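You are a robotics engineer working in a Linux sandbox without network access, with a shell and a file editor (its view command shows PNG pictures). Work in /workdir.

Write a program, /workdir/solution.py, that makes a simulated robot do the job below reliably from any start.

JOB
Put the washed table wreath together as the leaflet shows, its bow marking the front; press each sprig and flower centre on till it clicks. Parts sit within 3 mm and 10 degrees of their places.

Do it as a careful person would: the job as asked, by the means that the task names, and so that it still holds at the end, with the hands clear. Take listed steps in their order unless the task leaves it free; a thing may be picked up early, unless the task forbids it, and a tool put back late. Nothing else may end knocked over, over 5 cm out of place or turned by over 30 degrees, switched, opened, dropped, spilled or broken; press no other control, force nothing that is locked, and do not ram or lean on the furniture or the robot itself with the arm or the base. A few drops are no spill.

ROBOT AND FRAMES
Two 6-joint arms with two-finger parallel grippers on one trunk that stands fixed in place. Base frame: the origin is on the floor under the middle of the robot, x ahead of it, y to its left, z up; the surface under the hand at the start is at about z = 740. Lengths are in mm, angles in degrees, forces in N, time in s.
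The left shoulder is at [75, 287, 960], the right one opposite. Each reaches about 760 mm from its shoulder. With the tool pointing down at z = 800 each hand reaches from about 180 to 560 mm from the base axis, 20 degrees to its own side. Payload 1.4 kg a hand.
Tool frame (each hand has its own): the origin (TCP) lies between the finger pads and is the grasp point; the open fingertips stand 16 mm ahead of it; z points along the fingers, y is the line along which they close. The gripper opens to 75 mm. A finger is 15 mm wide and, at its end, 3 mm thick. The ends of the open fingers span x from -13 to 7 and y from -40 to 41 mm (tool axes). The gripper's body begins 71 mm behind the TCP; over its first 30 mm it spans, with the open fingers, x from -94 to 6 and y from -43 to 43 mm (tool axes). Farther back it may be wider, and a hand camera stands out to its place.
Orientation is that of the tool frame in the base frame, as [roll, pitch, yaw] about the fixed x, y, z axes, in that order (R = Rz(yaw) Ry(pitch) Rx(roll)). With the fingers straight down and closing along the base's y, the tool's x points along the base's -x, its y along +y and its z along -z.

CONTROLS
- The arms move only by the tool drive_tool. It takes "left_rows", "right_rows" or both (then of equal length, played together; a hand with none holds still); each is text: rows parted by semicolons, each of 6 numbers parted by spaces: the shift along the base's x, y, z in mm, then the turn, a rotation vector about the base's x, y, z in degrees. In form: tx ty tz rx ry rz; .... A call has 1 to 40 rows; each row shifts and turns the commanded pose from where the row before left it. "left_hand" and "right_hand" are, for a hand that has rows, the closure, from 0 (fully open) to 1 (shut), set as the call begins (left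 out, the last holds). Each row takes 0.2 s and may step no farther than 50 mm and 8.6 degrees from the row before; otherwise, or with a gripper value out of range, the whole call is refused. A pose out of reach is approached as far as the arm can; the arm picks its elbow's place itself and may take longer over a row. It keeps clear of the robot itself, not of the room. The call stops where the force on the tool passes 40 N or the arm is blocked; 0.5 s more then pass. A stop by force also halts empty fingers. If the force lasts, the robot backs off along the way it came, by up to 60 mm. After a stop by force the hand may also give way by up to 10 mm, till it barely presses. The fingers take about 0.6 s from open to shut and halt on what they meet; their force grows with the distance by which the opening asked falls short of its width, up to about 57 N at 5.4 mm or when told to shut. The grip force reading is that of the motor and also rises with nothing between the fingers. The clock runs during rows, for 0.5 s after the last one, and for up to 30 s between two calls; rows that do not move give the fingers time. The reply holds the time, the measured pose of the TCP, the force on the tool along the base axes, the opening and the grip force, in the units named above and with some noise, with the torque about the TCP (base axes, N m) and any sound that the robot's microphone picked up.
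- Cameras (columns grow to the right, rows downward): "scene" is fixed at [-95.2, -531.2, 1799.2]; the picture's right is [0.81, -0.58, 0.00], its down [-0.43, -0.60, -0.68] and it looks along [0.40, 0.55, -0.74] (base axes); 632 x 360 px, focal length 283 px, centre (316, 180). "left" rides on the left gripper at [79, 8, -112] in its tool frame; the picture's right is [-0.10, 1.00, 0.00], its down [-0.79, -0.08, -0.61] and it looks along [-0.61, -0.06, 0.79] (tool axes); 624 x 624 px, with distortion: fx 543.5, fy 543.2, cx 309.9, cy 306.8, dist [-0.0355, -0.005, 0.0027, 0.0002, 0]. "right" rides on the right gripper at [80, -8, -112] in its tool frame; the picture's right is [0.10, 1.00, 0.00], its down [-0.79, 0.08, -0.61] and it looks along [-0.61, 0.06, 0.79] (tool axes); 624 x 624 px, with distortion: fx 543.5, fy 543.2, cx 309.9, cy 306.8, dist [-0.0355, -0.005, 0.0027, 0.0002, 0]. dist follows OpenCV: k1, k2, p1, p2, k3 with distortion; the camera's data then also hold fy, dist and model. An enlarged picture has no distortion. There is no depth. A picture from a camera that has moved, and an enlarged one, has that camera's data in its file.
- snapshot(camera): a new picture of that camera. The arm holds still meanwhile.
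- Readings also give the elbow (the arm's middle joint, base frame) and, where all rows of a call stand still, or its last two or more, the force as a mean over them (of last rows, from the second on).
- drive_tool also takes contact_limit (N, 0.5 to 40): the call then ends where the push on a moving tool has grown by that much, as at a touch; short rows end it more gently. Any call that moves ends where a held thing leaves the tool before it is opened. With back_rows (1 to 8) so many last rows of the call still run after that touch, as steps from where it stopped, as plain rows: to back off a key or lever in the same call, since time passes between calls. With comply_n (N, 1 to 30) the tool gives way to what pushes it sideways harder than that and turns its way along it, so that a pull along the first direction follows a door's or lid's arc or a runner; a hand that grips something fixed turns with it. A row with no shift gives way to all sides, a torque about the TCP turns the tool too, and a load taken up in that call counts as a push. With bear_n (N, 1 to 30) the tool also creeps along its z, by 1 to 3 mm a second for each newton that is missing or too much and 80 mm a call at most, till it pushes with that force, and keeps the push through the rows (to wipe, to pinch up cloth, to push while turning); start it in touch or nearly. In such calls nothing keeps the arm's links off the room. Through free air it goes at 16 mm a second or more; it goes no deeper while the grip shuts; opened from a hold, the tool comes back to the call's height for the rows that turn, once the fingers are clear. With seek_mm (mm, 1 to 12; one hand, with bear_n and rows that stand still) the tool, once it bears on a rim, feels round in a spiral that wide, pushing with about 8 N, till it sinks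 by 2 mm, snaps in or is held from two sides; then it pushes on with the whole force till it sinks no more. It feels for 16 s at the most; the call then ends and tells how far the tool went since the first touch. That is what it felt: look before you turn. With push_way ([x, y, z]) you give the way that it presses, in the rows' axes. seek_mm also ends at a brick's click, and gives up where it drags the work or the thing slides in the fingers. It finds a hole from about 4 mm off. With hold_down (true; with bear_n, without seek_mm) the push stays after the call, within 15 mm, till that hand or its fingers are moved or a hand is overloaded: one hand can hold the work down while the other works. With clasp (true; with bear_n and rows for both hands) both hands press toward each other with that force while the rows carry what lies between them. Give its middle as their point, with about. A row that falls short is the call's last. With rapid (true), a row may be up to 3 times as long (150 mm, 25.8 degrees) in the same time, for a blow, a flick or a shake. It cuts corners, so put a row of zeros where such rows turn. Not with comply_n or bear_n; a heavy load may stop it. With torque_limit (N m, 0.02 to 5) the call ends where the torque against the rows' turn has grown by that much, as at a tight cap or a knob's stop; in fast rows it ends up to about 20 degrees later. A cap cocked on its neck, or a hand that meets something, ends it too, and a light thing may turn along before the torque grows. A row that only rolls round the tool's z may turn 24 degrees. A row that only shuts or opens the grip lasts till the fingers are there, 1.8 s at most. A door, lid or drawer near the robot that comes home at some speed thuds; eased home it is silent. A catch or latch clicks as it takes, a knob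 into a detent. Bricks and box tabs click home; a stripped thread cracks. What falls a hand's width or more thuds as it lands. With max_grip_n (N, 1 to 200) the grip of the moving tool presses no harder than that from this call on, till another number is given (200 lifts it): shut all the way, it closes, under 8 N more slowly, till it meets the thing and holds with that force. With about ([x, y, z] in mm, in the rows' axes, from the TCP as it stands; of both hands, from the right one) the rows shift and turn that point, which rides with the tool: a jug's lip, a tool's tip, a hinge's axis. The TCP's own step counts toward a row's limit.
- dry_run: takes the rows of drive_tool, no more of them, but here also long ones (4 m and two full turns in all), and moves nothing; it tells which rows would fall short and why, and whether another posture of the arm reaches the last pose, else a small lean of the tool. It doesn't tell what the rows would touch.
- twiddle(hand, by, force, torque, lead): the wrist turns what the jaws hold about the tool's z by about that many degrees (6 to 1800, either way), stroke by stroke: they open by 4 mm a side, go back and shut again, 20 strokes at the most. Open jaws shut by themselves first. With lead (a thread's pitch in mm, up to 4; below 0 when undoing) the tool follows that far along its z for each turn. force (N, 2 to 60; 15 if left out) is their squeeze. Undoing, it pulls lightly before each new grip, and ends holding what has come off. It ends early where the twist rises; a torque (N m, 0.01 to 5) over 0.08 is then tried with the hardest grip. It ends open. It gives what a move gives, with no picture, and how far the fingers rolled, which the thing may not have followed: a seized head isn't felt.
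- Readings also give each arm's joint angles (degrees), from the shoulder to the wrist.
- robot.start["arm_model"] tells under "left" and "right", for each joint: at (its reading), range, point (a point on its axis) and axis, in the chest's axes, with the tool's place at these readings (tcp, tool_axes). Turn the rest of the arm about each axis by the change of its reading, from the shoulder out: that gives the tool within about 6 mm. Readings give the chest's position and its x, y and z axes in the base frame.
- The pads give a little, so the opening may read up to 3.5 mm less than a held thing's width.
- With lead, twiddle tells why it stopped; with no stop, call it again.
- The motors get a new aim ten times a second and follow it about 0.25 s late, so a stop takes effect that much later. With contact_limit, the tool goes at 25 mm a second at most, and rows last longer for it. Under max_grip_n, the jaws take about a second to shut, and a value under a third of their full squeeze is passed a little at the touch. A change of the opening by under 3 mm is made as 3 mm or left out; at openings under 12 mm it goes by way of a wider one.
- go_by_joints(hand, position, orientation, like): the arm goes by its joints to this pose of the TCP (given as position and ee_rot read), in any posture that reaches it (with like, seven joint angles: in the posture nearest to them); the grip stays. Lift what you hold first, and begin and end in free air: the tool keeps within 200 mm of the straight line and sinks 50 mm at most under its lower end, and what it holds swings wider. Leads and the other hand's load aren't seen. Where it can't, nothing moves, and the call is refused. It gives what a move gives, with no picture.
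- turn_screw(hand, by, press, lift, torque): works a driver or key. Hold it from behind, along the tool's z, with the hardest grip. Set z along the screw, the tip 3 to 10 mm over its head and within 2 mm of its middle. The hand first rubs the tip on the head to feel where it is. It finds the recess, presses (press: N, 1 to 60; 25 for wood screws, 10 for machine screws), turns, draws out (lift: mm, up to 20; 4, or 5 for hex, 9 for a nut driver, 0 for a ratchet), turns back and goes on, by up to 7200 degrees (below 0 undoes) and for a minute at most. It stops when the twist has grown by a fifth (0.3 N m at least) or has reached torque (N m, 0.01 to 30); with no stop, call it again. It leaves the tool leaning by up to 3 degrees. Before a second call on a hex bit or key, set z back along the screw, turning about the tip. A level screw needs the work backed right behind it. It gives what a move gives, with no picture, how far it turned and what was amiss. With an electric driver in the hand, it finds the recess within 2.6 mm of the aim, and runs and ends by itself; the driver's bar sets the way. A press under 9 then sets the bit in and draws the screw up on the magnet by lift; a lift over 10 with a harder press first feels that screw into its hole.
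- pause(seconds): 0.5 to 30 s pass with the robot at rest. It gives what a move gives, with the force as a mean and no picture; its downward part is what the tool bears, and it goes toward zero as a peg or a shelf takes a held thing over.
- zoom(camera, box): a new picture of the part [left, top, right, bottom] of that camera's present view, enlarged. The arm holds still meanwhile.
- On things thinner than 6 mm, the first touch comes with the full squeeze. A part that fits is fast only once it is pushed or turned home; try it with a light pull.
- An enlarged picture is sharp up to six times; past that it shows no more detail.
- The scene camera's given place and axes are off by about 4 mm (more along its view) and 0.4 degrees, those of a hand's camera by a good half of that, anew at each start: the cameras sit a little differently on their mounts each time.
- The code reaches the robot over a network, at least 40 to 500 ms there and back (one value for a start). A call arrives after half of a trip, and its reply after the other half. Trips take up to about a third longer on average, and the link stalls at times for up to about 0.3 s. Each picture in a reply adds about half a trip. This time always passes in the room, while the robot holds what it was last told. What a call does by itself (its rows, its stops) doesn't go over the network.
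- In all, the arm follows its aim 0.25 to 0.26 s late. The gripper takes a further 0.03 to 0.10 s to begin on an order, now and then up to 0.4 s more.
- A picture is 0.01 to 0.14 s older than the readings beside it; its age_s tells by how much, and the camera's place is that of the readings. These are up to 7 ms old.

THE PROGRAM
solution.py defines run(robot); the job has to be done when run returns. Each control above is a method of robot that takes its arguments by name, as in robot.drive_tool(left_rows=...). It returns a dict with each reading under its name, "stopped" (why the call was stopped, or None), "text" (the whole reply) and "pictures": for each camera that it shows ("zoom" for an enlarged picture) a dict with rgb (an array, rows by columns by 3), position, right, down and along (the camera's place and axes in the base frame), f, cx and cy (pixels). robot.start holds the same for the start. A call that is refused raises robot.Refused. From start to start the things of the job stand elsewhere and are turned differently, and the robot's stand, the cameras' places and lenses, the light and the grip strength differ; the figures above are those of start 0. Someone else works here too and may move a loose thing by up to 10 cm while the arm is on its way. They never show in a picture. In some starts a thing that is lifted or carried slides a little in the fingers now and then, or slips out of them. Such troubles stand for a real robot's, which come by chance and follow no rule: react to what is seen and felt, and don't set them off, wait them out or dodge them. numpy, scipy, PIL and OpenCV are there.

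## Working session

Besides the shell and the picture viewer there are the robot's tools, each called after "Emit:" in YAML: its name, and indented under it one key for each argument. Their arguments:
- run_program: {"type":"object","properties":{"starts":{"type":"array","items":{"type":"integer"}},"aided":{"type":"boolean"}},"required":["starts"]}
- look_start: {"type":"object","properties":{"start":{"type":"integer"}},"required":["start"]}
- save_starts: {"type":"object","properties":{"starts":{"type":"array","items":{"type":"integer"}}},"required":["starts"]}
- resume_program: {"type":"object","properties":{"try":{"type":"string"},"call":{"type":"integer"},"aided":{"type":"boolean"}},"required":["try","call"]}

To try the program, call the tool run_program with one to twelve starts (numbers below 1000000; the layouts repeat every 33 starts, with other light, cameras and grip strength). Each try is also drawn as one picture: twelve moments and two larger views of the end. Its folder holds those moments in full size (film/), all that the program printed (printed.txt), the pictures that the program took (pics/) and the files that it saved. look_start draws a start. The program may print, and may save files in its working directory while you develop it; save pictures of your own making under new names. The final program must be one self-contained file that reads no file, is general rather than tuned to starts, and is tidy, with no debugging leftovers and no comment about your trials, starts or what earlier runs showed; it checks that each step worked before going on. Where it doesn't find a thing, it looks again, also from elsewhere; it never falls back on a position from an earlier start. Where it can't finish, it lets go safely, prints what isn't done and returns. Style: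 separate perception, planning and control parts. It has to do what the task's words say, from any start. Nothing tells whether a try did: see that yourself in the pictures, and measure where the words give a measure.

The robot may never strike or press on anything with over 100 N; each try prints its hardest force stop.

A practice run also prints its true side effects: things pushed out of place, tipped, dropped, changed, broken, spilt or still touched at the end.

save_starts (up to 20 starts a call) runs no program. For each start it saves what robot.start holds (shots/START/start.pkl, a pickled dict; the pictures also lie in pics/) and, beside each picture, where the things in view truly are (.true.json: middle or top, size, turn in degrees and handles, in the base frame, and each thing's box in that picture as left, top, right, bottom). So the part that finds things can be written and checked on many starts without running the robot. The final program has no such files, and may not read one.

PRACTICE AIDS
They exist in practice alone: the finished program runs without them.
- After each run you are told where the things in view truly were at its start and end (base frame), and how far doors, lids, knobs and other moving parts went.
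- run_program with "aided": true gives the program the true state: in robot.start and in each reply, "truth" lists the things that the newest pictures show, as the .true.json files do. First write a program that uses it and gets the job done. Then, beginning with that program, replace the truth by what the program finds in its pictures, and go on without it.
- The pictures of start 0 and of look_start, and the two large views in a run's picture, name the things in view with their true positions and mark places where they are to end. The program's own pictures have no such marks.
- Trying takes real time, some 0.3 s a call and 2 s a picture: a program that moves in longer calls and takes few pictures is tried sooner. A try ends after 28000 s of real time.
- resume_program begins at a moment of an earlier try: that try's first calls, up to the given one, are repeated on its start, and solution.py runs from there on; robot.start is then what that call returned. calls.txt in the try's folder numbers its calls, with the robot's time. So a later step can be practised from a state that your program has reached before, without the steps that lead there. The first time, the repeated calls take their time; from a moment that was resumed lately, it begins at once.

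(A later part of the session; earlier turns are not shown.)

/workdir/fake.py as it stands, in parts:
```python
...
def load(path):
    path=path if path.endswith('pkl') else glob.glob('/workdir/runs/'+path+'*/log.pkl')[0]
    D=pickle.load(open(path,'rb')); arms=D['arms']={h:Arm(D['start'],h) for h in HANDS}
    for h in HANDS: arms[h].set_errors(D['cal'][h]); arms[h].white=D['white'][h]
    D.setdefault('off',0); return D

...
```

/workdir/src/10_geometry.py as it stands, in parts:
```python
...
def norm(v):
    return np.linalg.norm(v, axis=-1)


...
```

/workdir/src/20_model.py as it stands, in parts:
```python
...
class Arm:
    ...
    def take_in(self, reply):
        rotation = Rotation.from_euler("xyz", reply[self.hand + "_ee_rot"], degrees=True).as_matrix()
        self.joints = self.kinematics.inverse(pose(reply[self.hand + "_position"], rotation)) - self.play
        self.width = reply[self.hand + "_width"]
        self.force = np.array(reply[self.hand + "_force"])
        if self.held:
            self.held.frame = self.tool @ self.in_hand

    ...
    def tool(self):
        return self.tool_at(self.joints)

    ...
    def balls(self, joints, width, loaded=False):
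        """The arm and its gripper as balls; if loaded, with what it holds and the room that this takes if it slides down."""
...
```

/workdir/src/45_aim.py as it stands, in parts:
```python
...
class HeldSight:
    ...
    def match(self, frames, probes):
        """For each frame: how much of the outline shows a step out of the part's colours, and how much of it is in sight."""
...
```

View /tmp/m1.png

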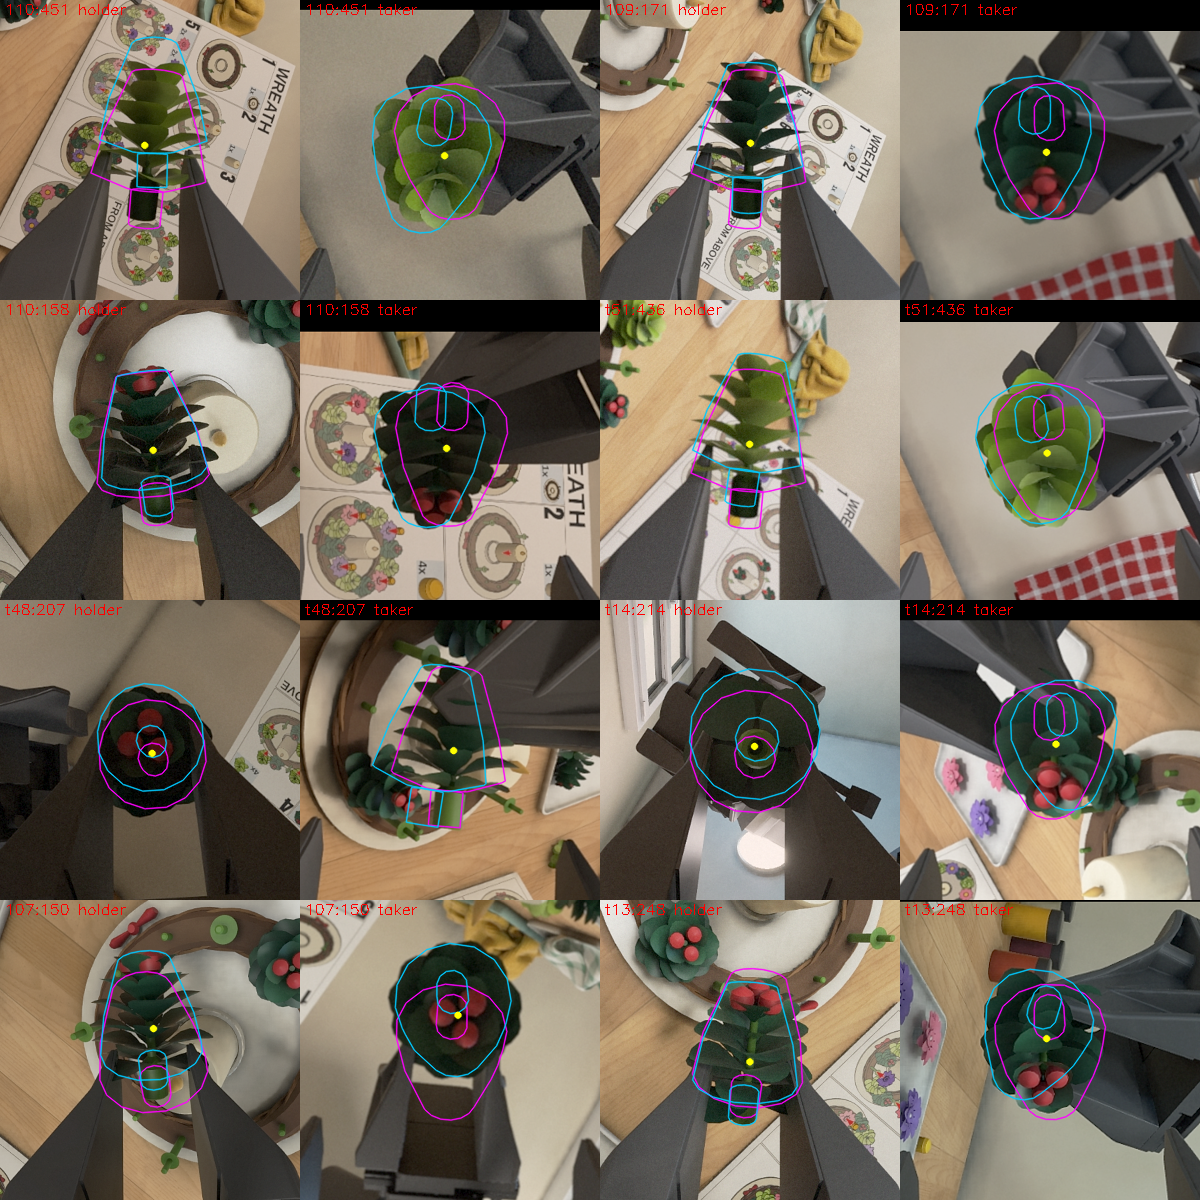

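```bash
cd /workdir && cat > /tmp/sl.py <<'E'
import re,glob,numpy as np,collections
N=collections.Counter(); sh=collections.defaultdict(list)
for f in sorted(glob.glob('/workdir/runs/02[0-9]_*/notes.txt')):
    kind=None
    for l in open(f):
        if l.startswith('ERRAND'): kind=l.split()[3]
        m=re.match(r'\s+inhand (\d+) (\S+) (\w+) est-true \[([^\]]*)\] tilt (\d+) -> est-true \[([^\]]*)\] tilt \d+ \[([^\]]*)\] (\S+)',l)
        if m:
            a,b,c=(np.array(m[k].split(),float) for k in (4,6,7)); N[kind]+=1
            if np.linalg.norm(a)>7.5 and np.linalg.norm(a)<40: print(f[14:26],m[1],kind,m[3],a,b,c,m[8],'tilt',m[5])
        m=re.match(r'\s+aim \d+ \w+ \((\d), \d\) \((\d), (\S+)\)',l)
        if m: sh[m[1],m[2]].append(float(m[3]))
print(N)
for k in sorted(sh): print(k,len(sh[k]),np.percentile(sh[k],[0,5,50]).round(2))
E
python3 /tmp/sl.py | cut -c1-150; python3 - <<'E'
exec(open('/workdir/fake.py').read())
D=load('023_start107'); a=D['arms']['right']; errs={k:e for k,h,e in D['errs']}
for k,name,r in D['calls']:
    if 767<=k<=790 and name=='drive_tool':
        a.take_in(r); c,rad=a.balls(a.joints,a.width); i=(c[:,2]-rad).argmin()
        print(k,a.tool[:3,3],'low',round((c[:,2]-rad).min(),1),np.array(r['right_force']),r['right_width'],a.joints,errs.get(k,''))
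E
```

```text
020_start40/ 149 berry True [1.2 6.8 3.6] [1.2 6.8 3.6] [0. 0. 0.] 0.0 tilt 46
020_start40/ 469 leaf False [2.1 6.7 3.9] [-4.1 -8.5 -3.4] [14.6  4.9 10.8] 13.6 tilt 59
020_start40/ 481 leaf False [-4.2 -8.4  6.6] [ 0.   0.5 -0.5] [-9.8 -5.7 13.2] 12.1 tilt 14
020_start67/ 163 berry True [2.1 2.9 6.6] [ 0.2 -0.2  0.7] [ 4.7 -2.7  4.9] 2.8 tilt 2
020_start72/ 104 berry True [ 2.9 -6.4  4.1] [ 2.9 -6.4  4.1] [0. 0. 0.] 0.0 tilt 46
020_start72/ 152 berry False [ 8.3 -7.6 -2.6] [13.9 -4.3  3.1] [ -4.    2.8 -11.6] 8.0 tilt 99
020_start72/ 163 berry False [-9.9  8.4  2.5] [3.1 3.3 0.1] [-14.   -1.9   1.5] 4.1 tilt 90
021_start12/ 426 leaf False [14.4  7.2 -8. ] [ 4.6  5.5 -1.7] [11.4  0.5 -0.6] 6.3 tilt 108
021_start15/ 216 berry False [-10.   14.3   0.4] [ 3.8  5.7 -1. ] [-15.4  -0.3  -3.1] 3.3 tilt 97
021_start15/ 226 berry False [-6.2  4.4  6.5] [-0.8  0.9  0.4] [-6.8 -3.5  8. ] 5.8 tilt 7
021_start19/ 148 berry True [ 4.  -6.9  5.4] [ 4.  -6.9  5.4] [0. 0. 0.] 0.0 tilt 34
021_start19/ 161 berry True [ 0.9 -0.8  8.2] [ 0.2 -0.7  0.4] [3.7 1.5 6.8] 1.9 tilt 3
021_start20/ 151 berry True [-1.1 -0.8  8.3] [-0.8 -0.7  0.4] [ 0.8 -0.5  8. ] 2.2 tilt 2
022_start51/ 448 leaf True [-3.8  4.5  7.1] [-2.   2.4  6.1] [-3.7 -0.5  2. ] 2.4 tilt 2
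023_start107 150 berry False [ 2.2  6.2 13.8] [ 0.6 -1.6  0.5] [ 1.4 -1.2  9.8] 10.7 tilt 92
Counter({'berry': 384, 'leaf': 334, 'centre': 175, 'pink': 91, 'purple': 90, 'candle': 48})
('0', '2') 1 [0.87 0.87 0.87]
('0', '3') 49 [0.03 0.65 0.91]
('1', '1') 1 [0.45 0.45 0.45]
('1', '2') 50 [0.57 0.61 0.86]
('1', '3') 150 [0.36 0.62 0.84]
('2', '2') 50 [0.51 0.53 0.84]
('2', '3') 142 [0.5  0.63 0.83]
('3', '2') 35 [0.37 0.41 0.78]
('3', '3') 146 [0.41 0.53 0.79]
('4', '2') 21 [0.29 0.31 0.54]
('4', '3') 154 [0.37 0.42 0.57]
768 [ 687.5 -247.7  820.8] low 804.7 [4.4 0.5 0. ] 75.1 [ 5.1 60.8 58.  14.1 92.7  3.7] [-0.  -0.3 -0.1 -0.1  0.2 -0.1]
770 [ 689.  -248.3  818.4] low 802.4 [-7.7 -0.2  2. ] 32.6 [ 5.  61.1 58.2 13.2 92.6  3.6] [-0.   0.4 -0.4 -0.1  0.2 -0.1]
771 [ 690.9 -249.   773.3] low 757.2 [-1.7  0.4  1.8] 32.6 [ 4.9 65.7 60.1  6.3 92.6  3.7] [ 0.1  0.3 -0.2  0.2  0.2 -0.1]
772 [ 691.8 -248.2  767.8] low 751.8 [3.2 1.3 0. ] 32.6 [ 5.1 66.4 60.2  5.3 92.7  3.4] [-0.   0.5 -0.2  0.2  0.1  0.1]
773 [ 696.8 -246.8  777.3] low 761.5 [2.9 0.  0.3] 0.0 [ 5.1 65.9 59.5  5.2 92.8  3.5] 
774 [ 694.7 -246.5  773.2] low 757.4 [-0.3  0.   0.5] 32.9 [ 5.2 66.  60.2  4.7 92.8  3.5] 
775 [ 692.  -247.7  829.3] low 813.4 [ 0.6 -0.6 -3.8] 32.9 [ 5.1 60.3 57.8 13.5 92.8  3.5] [-0.1  0.6 -0.6  0.9  0.   0.1]
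776 [ 691.9 -247.   830.3] low 814.3 [ 4.   0.4 -1.3] 75.1 [ 5.1 60.3 57.4 13.9 92.6  3.4] 
777 [ 656.4 -223.   878.1] low 851.1 [-2.6 -0.5  0.4] 75.1 [  17.5   63.2   43.4   49.5  114.3 -103.7] [-0.1 -0.8  4.1 -3.3  0.9 -0.1]
779 [ 689.8 -249.   821.7] low 805.5 [ 7.4  0.9 -0.1] 75.1 [ 4.9 61.  57.8 13.7 92.6  3.8] [ 0.1  0.2 -0.3  0.1  0.3 -0.3]
781 [ 654.8 -232.4  863.7] low 829.1 [-4.5 -2.1 -0.2] 75.1 [ 16.5  66.7  38.6  47.7 113.7 -74.7] [ 0.  -0.   0.7 -0.4  0.6  0.2]
783 [ 709.1 -249.7  821.8] low 805.6 [-11.1  -1.1   1.6] 75.1 [ 2.4 68.9 42.  22.3 80.2 -8.8] [ 0.1 -0.9  2.  -1.4  0.1 -0.3]
785 [ 708.  -248.7  811.2] low 795.1 [2.6 0.1 1.6] 32.6 [ 2.6 69.  44.1 20.  80.4 -8.7] [ 0.  -0.2  0.3 -0.4 -0.  -0.3]
786 [ 707.3 -248.7  769.4] low 753.4 [0.6 0.1 1.7] 32.6 [ 2.6 72.1 47.8 13.  80.3 -8.8] [ 0.   0.8 -0.9  0.1  0.  -0.2]
787 [ 707.7 -250.6  758.6] low 742.5 [ 8.4  1.4 -1.8] 32.6 [ 2.3 73.4 47.6 11.9 79.9 -9.1] [ 0.1  0.4 -0.6  0.2  0.4  0.1]
788 [ 707.6 -250.7  758.7] low 742.6 [ 6.9  0.5 -0.7] 16.7 [ 2.3 73.4 47.7 11.9 79.9 -9.1] 
789 [ 706.9 -250.   816.1] low 800.1 [-8.5 -0.2 -1.6] 16.7 [ 2.4 68.5 43.8 21.1 80.1 -9.2] [ 0.  -0.2 -0.2 -0.1  0.3  0.2]
790 [ 707.5 -250.7  817.9] low 801.9 [-0.9  0.7 -1.9] 16.7 [ 2.4 68.5 43.5 21.3 80.1 -9.2] [ 0.  -0.3 -0.9  0.7 -0.   0.4]
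```

```bash
cd /workdir && wc -l src/*.py dev.py && cat mk.sh && cat src/00_head.py src/10_geometry.py
```

```text
    17 src/00_head.py
   283 src/10_geometry.py
   342 src/20_model.py
   195 src/30_ring.py
    94 src/35_colour.py
   262 src/40_parts.py
   156 src/45_aim.py
   219 src/50_routes.py
   326 src/55_holds.py
   184 src/70_control.py
   399 src/80_job.py
   105 dev.py
  2582 total
#!/bin/sh
cd /workdir
if [ "$1" = final ]; then cat src/*.py > solution.py; else cat src/*.py dev.py $1 > solution.py; fi
python3 -c "import ast;ast.parse(open('solution.py').read())"
"""Puts the table wreath together: candle, berry sprigs, leaf sprigs, flowers, flower centres."""

import re
from collections import Counter
from contextlib import suppress
from copy import copy
from dataclasses import dataclass, field
from functools import cached_property, lru_cache, partial
from itertools import product

import cv2
import numpy as np
from scipy.ndimage import map_coordinates
from scipy.optimize import least_squares
from scipy.spatial import cKDTree
from scipy.spatial.transform import Rotation

# ======================================================================================
# GEOMETRY (mm and degrees; a pose is a 4 x 4 matrix, and most helpers take stacks)
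# ======================================================================================

X, Y, Z = np.eye(3)
HANDS = ("left", "right")


def unit(v):
    v = np.asarray(v, float)
    return v / np.maximum(np.linalg.norm(v, axis=-1, keepdims=True), 1e-9)


def norm(v):
    return np.linalg.norm(v, axis=-1)


def heading(deg):
    a = np.radians(deg)
    return np.stack([np.cos(a), np.sin(a), np.zeros_like(a)], -1)


def bearing(v):
    return np.degrees(np.arctan2(v[..., 1], v[..., 0]))


def angle_between(a, b):
    return np.degrees(np.arccos(np.clip((unit(a) * unit(b)).sum(-1), -1, 1)))


def turn(axis, deg):
    """Rotation matrices about one axis."""
    x, y, z = unit(axis)
    cross = np.array([[0, -z, y], [z, 0, -x], [-y, x, 0]])
    a = np.radians(np.asarray(deg, float))[..., None, None]
    return np.eye(3) + np.sin(a) * cross + (1 - np.cos(a)) * (cross @ cross)


def from_rotvec(v):
    return Rotation.from_rotvec(v, degrees=True).as_matrix()


def to_rotvec(matrix):
    return Rotation.from_matrix(matrix).as_rotvec(degrees=True)


def pose(position=(0, 0, 0), rotation=np.eye(3)):
    position, rotation = np.asarray(position, float), np.asarray(rotation, float)
    out = np.zeros(np.broadcast_shapes(position.shape[:-1], rotation.shape[:-2]) + (4, 4))
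    out[..., :3, :3], out[..., :3, 3], out[..., 3, 3] = rotation, position, 1
    return out


def inverse(frame):
    back = np.swapaxes(frame[..., :3, :3], -1, -2)
    return pose(-(back @ frame[..., :3, 3:])[..., 0], back)


def apply(frame, points):
    """Points (n, 3) or one point, given in a frame (or in each of a stack), in the outer frame."""
    points = np.asarray(points, float)
    if points.ndim == 1:
        return frame[..., :3, :3] @ points + frame[..., :3, 3]
    return points @ np.swapaxes(frame[..., :3, :3], -1, -2) + frame[..., None, :3, 3]


def shifted(frame, step):
    return pose(frame[..., :3, 3] + step, frame[..., :3, :3])


def nudged(frame, six):
    """The frame shifted and turned by six numbers in its own axes."""
    return frame @ pose(six[:3], from_rotvec(six[3:6]))


def axis_frame(origin, axis, x_hint=X):
    """A frame with its z along the axis."""
    z = unit(axis)
    x = x_hint if abs(z @ unit(x_hint)) < 0.99 else np.roll(x_hint, 1)
    x = unit(x - z * (x @ z))
    return pose(origin, np.stack([x, np.cross(z, x), z], -1))


def tool_down(yaw, pitch=0.0, lean=0.0):
    """Fingers down, the camera's side facing away from yaw; pitch tips the fingers toward yaw."""
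    return turn(Z, yaw) @ turn(X, lean) @ turn(Y, -np.asarray(pitch, float)) @ np.diag([-1.0, 1.0, -1.0])


class Kinematics:
    """Closed-form kinematics of one arm: yaw, three parallel pitches, wrist yaw and roll."""

    JOINTS = [0, 1, 3, 4, 5, 6]
    STRAIGHT = np.array([0.0, 0.0, 90.0, 0.0, 90.0, 0.0])

    def __init__(self, start, hand):
        model = start["arm_model"][hand]
        chest = pose(start["chest position"], np.array(start["chest axes"]).T)
        at = np.array(model["at"])[self.JOINTS]
        axes = unit(np.array(model["axis"])[self.JOINTS])
        points = np.array(model["point"], float)[self.JOINTS]
        tool = pose(model["tcp"], Rotation.from_matrix(np.array(model["tool_axes"]).T).as_matrix())
        self.start_tool = chest @ tool
        self.limits = np.array(model["range"])[self.JOINTS]
        moved = pose()
        for i in range(6):
            spin = turn(axes[i], self.STRAIGHT[i] - at[i])
            step = pose(points[i] - spin @ points[i], spin)
            points[i], axes[i] = apply(moved, points[i]), moved[:3, :3] @ axes[i]
            moved = moved @ step
        self.signs = np.sign([axes[0, 2], 1, 1, 1, axes[4, 2], axes[5, 0]])
        self.base = apply(chest, [points[0, 0], points[0, 1], points[1, 2]])
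        self.shoulder = (points[1, 0] - points[0, 0]) * X
        self.upper, self.fore = (points[2] - points[1]) * [0, 0, 1], (points[3] - points[2]) * [1, 0, 1]
        self.wrist = (points[4, 0] - points[3, 0]) * X
        self.tool_offset = ((moved @ tool)[:3, 3] - points[3] - self.wrist) * [1, 0, 1]
        self.tool_axes = np.array([[0.0, 0, 1], [0, 1, 0], [-1, 0, 0]])

    def chain(self, joints):
        """The tool's pose, and the shoulder, elbow, wrist pitch and wrist yaw points."""
        a = (np.asarray(joints, float) - self.STRAIGHT) * self.signs
        plane = turn(Z, a[..., 0])
        pitch = np.cumsum(a[..., 1:4], -1)
        links = [plane @ turn(Y, pitch[..., i]) for i in range(3)]
        points = [self.base + plane @ self.shoulder]
        for link, vector in zip(links, (self.upper, self.fore, self.wrist)):
            points.append(points[-1] + link @ vector)
        hand = links[2] @ turn(Z, a[..., 4]) @ turn(X, a[..., 5])
        return pose(points[-1] + hand @ self.tool_offset, hand @ self.tool_axes), np.stack(points, -2)

    def forward(self, joints):
        return self.chain(joints)[0]

    def inverse(self, tool):
        """Joint angles for the pose; NaN where it lies beyond the arm's length."""
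        hand = tool[..., :3, :3] @ self.tool_axes.T
        wrist = tool[..., :3, 3] - hand @ self.tool_offset - self.base
        yaw = bearing(wrist)
        local = turn(Z, -yaw) @ hand
        swing = np.degrees(np.arcsin(np.clip(local[..., 1, 0], -1, 1)))
        pitch = np.degrees(np.arctan2(-local[..., 2, 0], local[..., 0, 0]))
        roll = np.degrees(np.arctan2(-local[..., 1, 2], local[..., 1, 1]))
        out = norm(wrist[..., :2]) - self.shoulder[0] - self.wrist[0] * np.cos(np.radians(pitch))
        up = wrist[..., 2] + self.wrist[0] * np.sin(np.radians(pitch))
        upper, fore, span = norm(self.upper), norm(self.fore), np.hypot(out, up)
        with np.errstate(invalid="ignore"):
            bend = np.degrees(np.arccos((span**2 - upper**2 - fore**2) / (2 * upper * fore)))
            lift = np.degrees(np.arccos((span**2 + upper**2 - fore**2) / (2 * upper * span)))
        shoulder = np.degrees(np.arctan2(out, up)) - lift
        elbow = bend - np.degrees(np.arctan2(self.fore[0], self.fore[2]))
        return np.stack([yaw, shoulder, elbow, pitch - shoulder - elbow, swing, roll], -1) * self.signs + self.STRAIGHT

    def margin(self, joints):
        """Degrees to the nearest joint limit, the stretched elbow included."""
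        low = self.limits[:, 0].copy()
        low[2] = max(low[2], 28.0)
        low[4] = max(low[4], 14.0)
        high = np.minimum(self.limits[:, 1], [180, 180, 180, 180, 166, 180])
        return np.nan_to_num(np.minimum(joints - low, high - joints).min(-1), nan=-99.0)

    def jacobian(self, joints):
        """The tool's shift (mm) and turn (degrees) per degree of each joint."""
        here, there = self.forward(joints), self.forward(joints + 0.01 * np.eye(6))
        return np.hstack([there[:, :3, 3] - here[:3, 3], to_rotvec(there[:, :3, :3] @ here[:3, :3].T)]).T / 0.01


class View:
    """One picture with its lens and the pose that the camera is believed to have."""

    def __init__(self, picture):
        self.rgb = np.asarray(picture["rgb"])
        axes = np.array([picture["right"], picture["down"], picture["along"]], float).T
        self.stated = pose(picture["position"], Rotation.from_matrix(axes).as_matrix())
        self.pose = self.stated
        self.focal = np.array([picture["f"], picture.get("fy", picture["f"])], float)
        self.middle = np.array([picture["cx"], picture["cy"]], float) - 0.5
        self.distortion = np.array(picture.get("dist", np.zeros(5)), float)
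        self.size = np.array(self.rgb.shape[1::-1])
        self.arm, self.joints, self.hidden = None, None, None

    @cached_property
    def labels(self):
        return label_colours(self)

    @property
    def eye(self):
        return self.pose[:3, 3]

    def project(self, points, camera=None):
        camera = self.pose if camera is None else camera
        local = (np.asarray(points, float) - camera[:3, 3]) @ camera[:3, :3]
        depth = np.maximum(local[..., 2], 1.0)
        x, y = np.clip(local[..., 0] / depth, -1.6, 1.6), np.clip(local[..., 1] / depth, -1.6, 1.6)
        k1, k2, p1, p2, k3 = self.distortion
        r2 = x * x + y * y
        gain = 1 + r2 * (k1 + r2 * (k2 + r2 * k3))
        bent = np.stack([x * gain + 2 * p1 * x * y + p2 * (r2 + 2 * x * x),
                         y * gain + p1 * (r2 + 2 * y * y) + 2 * p2 * x * y], -1)
        return bent * self.focal + self.middle

    def ray(self, pixels):
        pixels = np.asarray(pixels, float)
        matrix = np.array([[self.focal[0], 0, self.middle[0]], [0, self.focal[1], self.middle[1]], [0, 0, 1]])
        flat = cv2.undistortPoints(pixels.reshape(-1, 1, 2), matrix, self.distortion).reshape(-1, 2)
        return unit(np.c_[flat, np.ones(len(flat))] @ self.pose[:3, :3].T).reshape(pixels.shape[:-1] + (3,))

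    def on_level(self, pixels, height):
        ray = self.ray(pixels)
        return self.eye + ray * ((height - self.eye[2]) / np.minimum(ray[..., 2], -1e-3))[..., None]

    def scale(self, point):
        """Pixels per millimetre at the point."""
        return self.focal[0] / max((point - self.eye) @ self.pose[:3, 2], 1.0)

    def inside(self, pixels, border=0):
        return ((pixels >= border) & (pixels <= self.size - 1 - border)).all(-1)


def sample(image, pixels):
    return map_coordinates(image, [pixels[..., 1], pixels[..., 0]], order=1, mode="nearest")


def grid(*axes):
    """All combinations of the given values, one array for each axis."""
    return [values.ravel() for values in np.meshgrid(*[np.asarray(a, float) for a in axes], indexing="ij")]


def hoops(*rings, count=8):
    """Points on circles, each given as (height, radius)."""
    return np.vstack([radius * heading((np.arange(count) + k / 2) * 360.0 / count) + height * Z for k, (height, radius) in enumerate(rings)])


def between(first, second, count):
    """Poses on the straight way from one pose to another, without the first."""
    shares = np.linspace(0, 1, count + 1)[1:, None]
    swing = to_rotvec(second[:3, :3] @ first[:3, :3].T)
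    return pose(first[:3, 3] + shares * (second[:3, 3] - first[:3, 3]), from_rotvec(shares * swing) @ first[:3, :3])


class Solid:
    """A box, or a cylinder along z, given by its middle and its half sizes."""

    def __init__(self, frame, half, is_round=False):
        self.back, self.half, self.is_round = inverse(frame), np.array(half, float), is_round
        reach = np.abs(frame[:3, :3]) @ self.half
        self.low, self.high = frame[:3, 3] - reach, frame[:3, 3] + reach

    def distance(self, points):
        beyond = np.abs(apply(self.back, points))
        if self.is_round:
            beyond = np.stack([np.hypot(beyond[:, 0], beyond[:, 1]), beyond[:, 2]], -1)
        beyond = beyond - self.half[-beyond.shape[1]:]
        return norm(np.maximum(beyond, 0)) + np.minimum(beyond.max(1), 0)


def cylinder_solid(frame, x, y, low, high, radius):
    return Solid(frame @ pose([x, y, (low + high) / 2]), (radius, radius, (high - low) / 2), True)


def box_solid(frame, xs, ys, zs):
    bounds = np.array([xs, ys, zs], float)
    return Solid(frame @ pose(bounds.mean(1)), (bounds[:, 1] - bounds[:, 0]) / 2)


def clearance(centres, radii, solids, limit=25.0):
    """For each set of balls (sets, balls, 3), the least gap to the solids, up to the limit."""
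    gaps = np.full(centres.shape[:2], float(limit))
    if not gaps.size:
        return np.zeros(len(centres))
    reach = np.broadcast_to(radii, gaps.shape[1:])[:, None] + limit
    low, high = centres.min(0) - reach, centres.max(0) + reach
    for solid in solids:
        near = np.flatnonzero(((low < solid.high) & (high > solid.low)).all(1))
        if len(near):
            found = solid.distance(centres[:, near].reshape(-1, 3)).reshape(len(centres), -1)
            gaps[:, near] = np.minimum(gaps[:, near], found - (reach[near, 0] - limit))
    return gaps.min(1)


def ball_gap(centres, radii, other_centres, other_radii):
    """The least gap between two sets of balls; either may be a stack of sets."""
    squared = ((centres**2).sum(-1)[..., :, None] + (other_centres**2).sum(-1)[..., None, :]
               - 2 * centres @ np.swapaxes(other_centres, -1, -2))
    return (np.sqrt(np.maximum(squared, 0)) - radii[:, None] - other_radii).min((-1, -2))
```

```bash
cd /workdir && cat src/80_job.py
```

```text
# ======================================================================================
# THE JOB
# ======================================================================================

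class Job:
    def __init__(self, robot):
        self.arms = [Arm(robot.start, hand) for hand in HANDS]
        self.world = World()
        self.driver = Driver(robot, self.arms, self.world)
        self.shunned, self.pressed = [], Counter()

    # ---- getting to know the table

    def find_ring(self):
        """Look round with both hands till the ring shows, and fit its pegs."""
        for aim in ([440, 50, RING_TOP], [440, 200, RING_TOP], [440, -120, RING_TOP], [580, 50, RING_TOP], [320, 50, RING_TOP]):
            for arm in self.arms:
                target = np.array(aim, float)
                for _ in range(2):
                    joints, cameras = viewpoints(arm, target, (340, 400), self.driver.obstacles(arm), rows=(-110,), gap=40)
                    if not len(joints):
                        break
                    self.driver.go(arm, joints[np.argmin(travel(joints, arm.home) - elevation(cameras, target))])
                    view = self.driver.look(arm)
                    middle, score = spot_ring(view, view.hidden)
                    fit = fit_ring(view, pose(middle), 30, np.arange(0, 90, 3)) if score > 0.4 else None
                    if fit:
                        self.driver.go_home(arm)
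                        return pose(apply(fit[0], RING_TOP * Z) * [1, 1, 0], turn(Z, bearing(fit[0][:3, 0])))
                    if score < 0.3:
                        break
                    target = middle + RING_TOP * Z
                self.driver.go_home(arm)
        raise NoWay("the ring wasn't found")

    def pictures_from(self, arm, postures):
        """A picture from each of the postures that the arm can get to."""
        for joints in postures:
            if self.driver.try_to_go(arm, joints):
                yield self.driver.look(arm)

    def sight_ring(self, ring):
        """See the ring from many sides: that gives its place, its bow, and what is off in each arm.
        Gives None if the sightings don't agree."""
        sightings, votes, gap = [], np.zeros(4), np.inf
        for arm in self.arms:
            whites = []
            for view in self.pictures_from(arm, in_short_order(arm.joints, varied_views(arm, ring, self.driver.obstacles(arm), 7))):
                fit = fit_ring(view, ring) or fit_ring(view, ring, 100, np.arange(-12, 13, 3))
                if fit:
                    sightings.append((arm, view.joints, inverse(view.pose) @ fit[0]))
                    votes += bow_votes(view, fit[0])
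                    whites.append(plate_colour(view, fit[0]))
                    ring, gap = calibrate(self.arms, sightings, ring)
            self.driver.go_home(arm)
            if len(whites) < 4:
                return None
            arm.white = np.median(whites, 0)
        return ring @ pose(rotation=turn(Z, 90 * votes.argmax())) if gap < 12 else None

    def measure_ring(self):
        world = self.world
        for _ in range(3):
            ring = self.find_ring()
            world.middle = ring[:3, 3]
            world.room = room_solids(world.middle, False)
            world.ring = self.sight_ring(ring)
            if world.ring is not None:
                return
        raise NoWay("the ring couldn't be measured")

    def look_over(self, arm, area, most):
        cells = level_cells(area, 25.0, 755.0).reshape(-1, 3)
        self.driver.go_home(self.driver.other(arm))
        return list(self.pictures_from(arm, covering_views(arm, cells, self.driver.obstacles(arm), most)))

    def survey(self):
        """Look over the table on both sides of the ring: the trays, the parts, and what else stands there."""
        world, (x, y, _) = self.world, self.world.middle
        sides = ((y + 130, y + 580), (y - 580, y - 130))
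        views = [self.look_over(arm, ((x - 190, x + 290), (low + 15, high - 30)), 8) for arm, (low, high) in zip(self.arms, sides)]
        trays = {hand: find_tray(Evidence(own), ((x - 200, x + 400), side)) for hand, own, side in zip(HANDS, views, sides)}
        world.trays = [tray for tray in trays.values() if tray is not None]
        world.tray_pegs = [peg for hand, tray in trays.items() if tray is not None for peg in apply(tray, TRAY_PEGS[hand])]
        evidence, area = Evidence(views[0] + views[1]), ((x - 200, x + 400), (y - 580, y + 580))
        world.loose = []
        world.loose = find_parts(evidence.without_ring(world), world.wanted(), area, world)
        world.bare, world.clutter = find_clutter(evidence, area, world)
        world.room, world.surveyed = room_solids(world.middle, True), True

    def search_near(self, spot):
        """Find the parts round a spot anew."""
        world, area = self.world, ((spot[0] - 150, spot[0] + 150), (spot[1] - 150, spot[1] + 150))
        arm = min(self.arms, key=lambda each: norm(each.kinematics.base - spot))
        evidence = Evidence(self.look_over(arm, area, 4))
        world.loose = [part for part in world.loose if np.abs(part.middle - spot)[:2].max() > 140]
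        wanted = world.wanted() - Counter(part.kind for part in world.loose)
        world.loose += find_parts(evidence.without_ring(world).without(world.loose), wanted, area, world)

    def find_ring_again(self, tolerance=0.0):
        """Look for the ring round its last place, which is kept if no peg seems farther from it than the tolerance."""
        x, y = self.world.ring[:2, 3]
        arm = min(self.arms, key=lambda each: (bool(each.held), norm(each.kinematics.base[:2] - [x, y])))
        ring = find_wreath(Evidence(self.look_over(arm, ((x - 130, x + 130), (y - 130, y + 130)), 4)), self.world)
        if ring is None:
            raise NoWay("the ring wasn't found again")
        if norm(apply(ring - self.world.ring, PEGS)).max() > tolerance:
            self.world.ring = ring
        self.world.clutter = [column for column in self.world.clutter if norm((column.low - ring[:3, 3])[:2] + 10) > PLATE_RADIUS + 10]

    def confirm(self, arm, seat):
        """Look whether the seat's part is on it; tells whether all is as it was thought to be."""
        if not looks_empty([self.driver.look(arm)], seat, self.world):
            return True
        self.driver.grip(arm, WIDE_OPEN)
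        self.find_ring_again()
        spot = Part(seat.kind, seat.frame(self.world.ring))
        views = list(self.pictures_from(arm, close_views(arm, spot, arm.joints, self.driver.obstacles(arm))))
        if looks_empty(views, seat, self.world):
            seat.filled = seat.clicked = False
            raise Dropped(spot)
        return False

    # ---- handling one part

    def close_look(self, errand):
        """Look at the part from above and from just over it; tells whether it still lies as was planned for."""
        arm, part, driver = errand.pick.arm, errand.part, self.driver
        over = arm.solve(shifted(part.frame @ errand.pick.hold.tools(errand.pick.spin), RISE * Z))
        views = []
        for joints in close_views(arm, part, over, self.world.solids())[part.family != "sprig":] + [over]:
            driver.go(arm, joints)
            views.append(driver.look(arm))
        part.views = part.views + views[:-2]
        frame, worth = refit(views[-2:], part, self.world, self.world.loose, 9.0)
        if worth < 0.5:
            raise Moved(part)
        before, part.frame = copy(part), frame
        part.views = views[-2:] + (part.views if norm(part.middle - before.middle) < 22 else [])
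        return norm(part.middle - before.middle) < 8 and angle_between(part.axis, before.axis) < 20

    def pick_up(self, errand):
        arm, part, driver = errand.pick.arm, errand.part, self.driver
        grips = find_grips(arm, part.frame, [errand.pick.hold], self.world, RISE, part)
        if not grips:
            return False
        grip = grips[0]
        tool = part.frame @ grip.hold.tools(grip.spin)
        if np.abs(arm.solve(shifted(tool, RISE * Z)) - arm.joints).max() > 12:
            driver.go(arm, arm.solve(shifted(tool, RISE * Z)))
        driver.line(arm, shifted(tool, (RISE - 8) * Z), opening=grip.opening)
        if driver.approach(arm, shifted(tool, 8 * Z)) and driver.land(arm, run_up(arm, tool, tool[:3, 3], 8.0)(8, 0, 6), 0 * Z, np.inf):
            driver.grip(arm, 0)
            if part.fills(arm.width, grip.hold.width):
                self.world.loose.remove(part)
                arm.grasp(part, grip.hold)
                driver.shift(arm, RISE * Z)
                return True
        part.views = []
        self.withdraw(arm, grip.opening, RISE * Z)
        return False

    def withdraw(self, arm, opening, step):
        """Open the fingers a little, move them away, and open them fully."""
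        self.driver.grip(arm, opening)
        self.driver.shift(arm, step)
        self.driver.grip(arm, WIDE_OPEN)

    def check_in_hand(self, arm, views, exactly):
        """Measure how the part sits in the fingers; tells whether that is about as was thought."""
        in_hand, worth = locate_held(views, arm, self.world)
        ends = np.array([0 * Z, arm.held.length * Z])
        steady = norm(apply(in_hand, ends) - apply(arm.in_hand, ends)).max() < 9
        if worth > 0.3 and (exactly or not steady):
            arm.place_in_hand(in_hand)
        return steady or worth <= 0.3

    def hand_over(self, meeting):
        giver, taker, hold, driver = meeting.giver, meeting.taker, meeting.hold, self.driver
        back, part = pose(-BACK_OFF * Z), giver.held
        driver.go(giver, meeting.joints)
        driver.go(taker, taker.solve(part.frame @ hold.tools(meeting.spin) @ back), room=0.0)
        self.check_in_hand(giver, [driver.look(arm) for arm in self.arms], False)
        tool = part.frame @ hold.tools(meeting.spin)
        way = taker.solve(between(tool @ back, tool, 6))
        if taker.margin(way).min() < 0 or ball_gap(*taker.balls(way, hold.width + 18), *giver.balls(giver.joints, giver.width)).min() < -2:
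            raise NoWay("a part has slid too far to be passed to the other hand")
        driver.line(taker, tool @ back, opening=hold.width + 18)
        if driver.approach(taker, tool):
            driver.grip(taker, 0)
            if part.fills(taker.width, hold.width) and giver.held:
                taker.grasp(giver.release(), hold)
        leaver = taker if giver.held else giver
        self.withdraw(leaver, hold.width + 16 if giver.held else giver.hold.width + 16, -BACK_OFF * leaver.tool[:3, 2])
        if giver.held:
            raise NoWay("a part couldn't be passed to the other hand")

    def set_down(self, arm, frame, grip):
        driver, tool = self.driver, frame @ grip.hold.tools(grip.spin)
        driver.go(arm, arm.solve(shifted(tool, RISE * Z)))
        driver.approach(arm, shifted(tool, -1.5 * Z), 5.0)
        self.world.loose.append(Part(arm.release().kind, frame))
        self.withdraw(arm, grip.opening, RISE * Z)

    def let_go(self, arm):
        """Open the fingers just over a spare spot, whatever they hold and however they hold it."""
        spots = np.array(spare_spots(self.world, [arm], 12)).reshape(-1, 1, 3)
        joints = arm.solve(pose(spots + (RISE + 60) * Z, tool_down(*grid(np.arange(-90, 91, 30), (0, 20))))).reshape(-1, 6)
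        joints = joints[arm.margin(joints) > 3]
        try:
            if len(joints):
                self.driver.go(arm, joints[np.argmin(strain(arm, joints) - gaps_at(arm, joints, self.world.solids()))])
                self.driver.approach(arm, shifted(arm.tool, -(RISE + 25) * Z))
        finally:
            arm.release()
            self.withdraw(arm, WIDE_OPEN, RISE * Z)

    def free_hands(self):
        """Raise the hands, set down what they hold, and open them."""
        for arm in self.arms:
            if arm.tool[2, 3] < 870:
                self.driver.shift(arm, min(RISE, 880 - arm.tool[2, 3]) * Z)
        for arm in self.arms:
            if arm.held:
                with suppress(NoWay):
                    self.set_down(arm, *plan_setting_down(arm, self.world))
            if arm.held or 4 < arm.width < WIDE_OPEN - 8:
                self.let_go(arm)
            elif arm.width <= 4:
                self.driver.grip(arm, WIDE_OPEN)

    def put_grip(self, arm, seat):
        grips = seat_grips(arm, seat, self.world, [ActualHold(arm)])
        if not grips:
            raise NoWay(f"the {arm.held.kind} part can't be fitted as it is held")
        return grips[0]

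    def take_aim(self, arm, seat, grip):
        """Hold the part over its seat and measure both; tells whether both were about where they should be."""
        driver, helper, world = self.driver, self.driver.other(arm), self.world
        tool = seat.frame(world.ring) @ grip.hold.tools(grip.spin)
        driver.go(arm, arm.solve(shifted(tool, (seat.depth + HOVER) * Z)))
        views, target = [driver.look(arm)], apply(seat.frame(world.ring), seat.depth * Z)
        for joints in side_views(helper, arm, target, world.solids() + arm.solids(width=WIDE_OPEN) + arm.solids(arm.solve(tool)), world, 2):
            if driver.try_to_go(helper, joints):
                views.append(driver.look(helper, (target + arm.held.frame[:3, 3]) / 2, 200))
        driver.try_to_go(helper, helper.home, winding=True)
        ring, share = locate_ring(views, world, arm)
        if share < 0.27:
            self.find_ring_again()
            return False
        level = pose(rotation=turn(Z, bearing(ring[:3, 0])))
        world.ring = shifted(level, (apply(ring, seat.spot + seat.depth * Z) - apply(level, seat.spot)) * [1, 1, 0])
        return self.check_in_hand(arm, views, True)

    def engage(self, arm, seat, tool):
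        """Lower the part onto its seat, trying spots round the aim; tells whether it slid all the way on."""
        driver, search, inset = self.driver, Search(1.3, 1.5), 5.0
        entered = shifted(tool, (seat.depth - inset) * Z)
        mouth = apply(entered, arm.in_hand[:3, 3])

        def offset():
            return arm.held.frame[:3, 3] - mouth
        if not driver.approach(arm, shifted(entered, 14 * Z)):
            return False
        for _ in range(6):
            aim = search.best()
            ramp = run_up(arm, shifted(entered, aim), mouth + aim, 14.0)
            if not driver.land(arm, ramp(14, inset + 2, 6), arm.in_hand[:3, 3], 0.9):
                return False
            search.missed(offset())
            driver.follow(arm, ramp(inset + 2, 0, 5)[1:])
            if offset()[2] < inset / 2:
                driver.line(arm, shifted(arm.tool, (inset - seat.depth - offset()[2]) * Z), 2.5)
                if offset()[2] < inset - seat.depth + 3.8:
                    return True
                driver.shift(arm, (seat.depth + 2) * Z, 4.0)
        return False

    def fit_on(self, arm, seat):
        for _ in range(5):
            grip = self.put_grip(arm, seat)
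            if self.take_aim(arm, seat, grip):
                self.driver.clicked = False
                if self.engage(arm, seat, seat.frame(self.world.ring) @ ActualHold(arm).tools(grip.spin)):
                    arm.release()
                    self.withdraw(arm, grip.opening, (seat.depth + HOVER) * Z)
                    seat.filled, seat.clicked = True, seat.clicks and self.driver.clicked
                    self.confirm(arm, seat)
                    return
                self.driver.shift(arm, (seat.spot[2] + seat.depth + HOVER - arm.held.frame[2, 3]) * Z)
        raise NoWay(f"a {seat.kind} part didn't go on")

    def press_home(self, seat):
        """Press on the part's top with the shut fingertips, harder and harder till it clicks.
        A part jams if it is pressed off its middle, so later tries aim a little nearer and farther."""
        driver, grips = self.driver, plan_presses(seat, self.arms, self.world)
        if not grips:
            raise NoWay(f"no way found to press a {seat.kind} part home")
        grip, farther = grips[self.pressed[seat] // 3 % len(grips)], (0, -4, 4)[self.pressed[seat] % 3]
        self.pressed[seat] += 1
        arm, tool = grip.arm, seat.frame(self.world.ring) @ grip.hold.tools(grip.spin)
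        tool = shifted(tool, farther * heading(bearing(tool[:3, 3] - arm.kinematics.base)))
        tip = np.insert(grip.hold.point, 1, 0)
        top = apply(tool, tip) - OVER_TOP * Z
        driver.go_home(driver.other(arm))
        driver.grip(arm, 0)
        driver.go(arm, arm.solve(shifted(tool, PRESS_RISE * Z)))
        if not self.confirm(arm, seat):
            return
        driver.clicked, ramp = False, run_up(arm, tool, top, 12.0)
        if driver.approach(arm, shifted(tool, 12 * Z)) and driver.land(arm, ramp(12, 2, 6), tip, 1.5):
            driver.follow(arm, ramp(2, -OVER_TOP, 4)[1:])
            posture = driver.servos[arm].goal
            for force in (2, 16, 21, 26, 30):
                through, astray = driver.bear_down(arm, posture, top, force), apply(arm.tool, tip) - top
                if driver.clicked or not through or norm(astray[:2]) > 7 or -astray[2] > 6.5 + force / 4:
                    break
            driver.bear_down(arm, posture, top, 0)
        driver.line(arm, shifted(tool, PRESS_RISE * Z))
        driver.grip(arm, WIDE_OPEN)
        seat.clicked = driver.clicked

    def run_errand(self, errand):
        if not self.close_look(errand) or not self.pick_up(errand):
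            return
        for meeting in errand.meetings:
            self.hand_over(meeting)
        arm = errand.put.arm
        if errand.seat:
            self.fit_on(arm, errand.seat)
        else:
            grips = find_grips(arm, errand.spot, [ActualHold(arm)], self.world, RISE, slacks=(12,))
            self.set_down(arm, *((errand.spot, grips[0]) if grips else plan_setting_down(arm, self.world)))

    def advance(self, seats):
        """Do the next thing toward finishing these seats."""
        for seat in seats:
            if seat.filled:
                return self.press_home(seat)
        parts = [part for part in self.world.loose if any(seat.kind == part.kind for seat in seats)]
        if not parts:
            raise NoWay(f"a {seats[0].kind} part wasn't found")
        errand = plan_errand(parts, seats, self.arms, self.world, self.shunned)
        self.shunned.append((errand.part, errand.pick.arm.hand, errand.pick.hold))
        self.run_errand(errand)

    def take_stock(self, trouble):
        """After a setback: empty the hands, and look again at what may have changed."""
        self.free_hands()
        if isinstance(trouble, Moved) or not self.world.complete:
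            with suppress(NoWay):
                self.find_ring_again(8.0)
        if isinstance(trouble, Dropped):
            self.search_near(trouble.part.middle)
        if isinstance(trouble, Moved) or not self.world.complete:
            self.survey()

    def work(self):
        for arm in self.arms:
            self.driver.go_home(arm)
        self.measure_ring()
        self.survey()
        trouble = None
        for step in self.world.steps:
            for _ in range(8 * len(step) + 12):
                seats = [seat for seat in step if not seat.done]
                try:
                    if trouble:
                        self.take_stock(trouble)
                        trouble = None
                    if seats:
                        self.advance(seats)
                except NoWay as setback:
                    trouble = setback
            if not all(seat.done for seat in step):
                raise trouble or NoWay("it took too many tries")

    def finish(self):
        """Leave both hands empty and clear, and tell what isn't done."""
        with suppress(NoWay):
            self.free_hands()
        for arm in self.arms:
            with suppress(NoWay):
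                self.driver.go_home(arm)
        lacking = Counter((seat.kind, seat.filled) for step in self.world.steps for seat in step if not seat.done)
        for (kind, filled), count in lacking.items():
            print(f"Not done: {count} x {NAMES[kind]} not {'pressed home' if filled else 'fitted'}.")


def run(robot):
    job = Job(robot)
    try:
        job.work()
    except Exception as trouble:
        print(f"Stopped: {trouble}.")
    job.finish()
```

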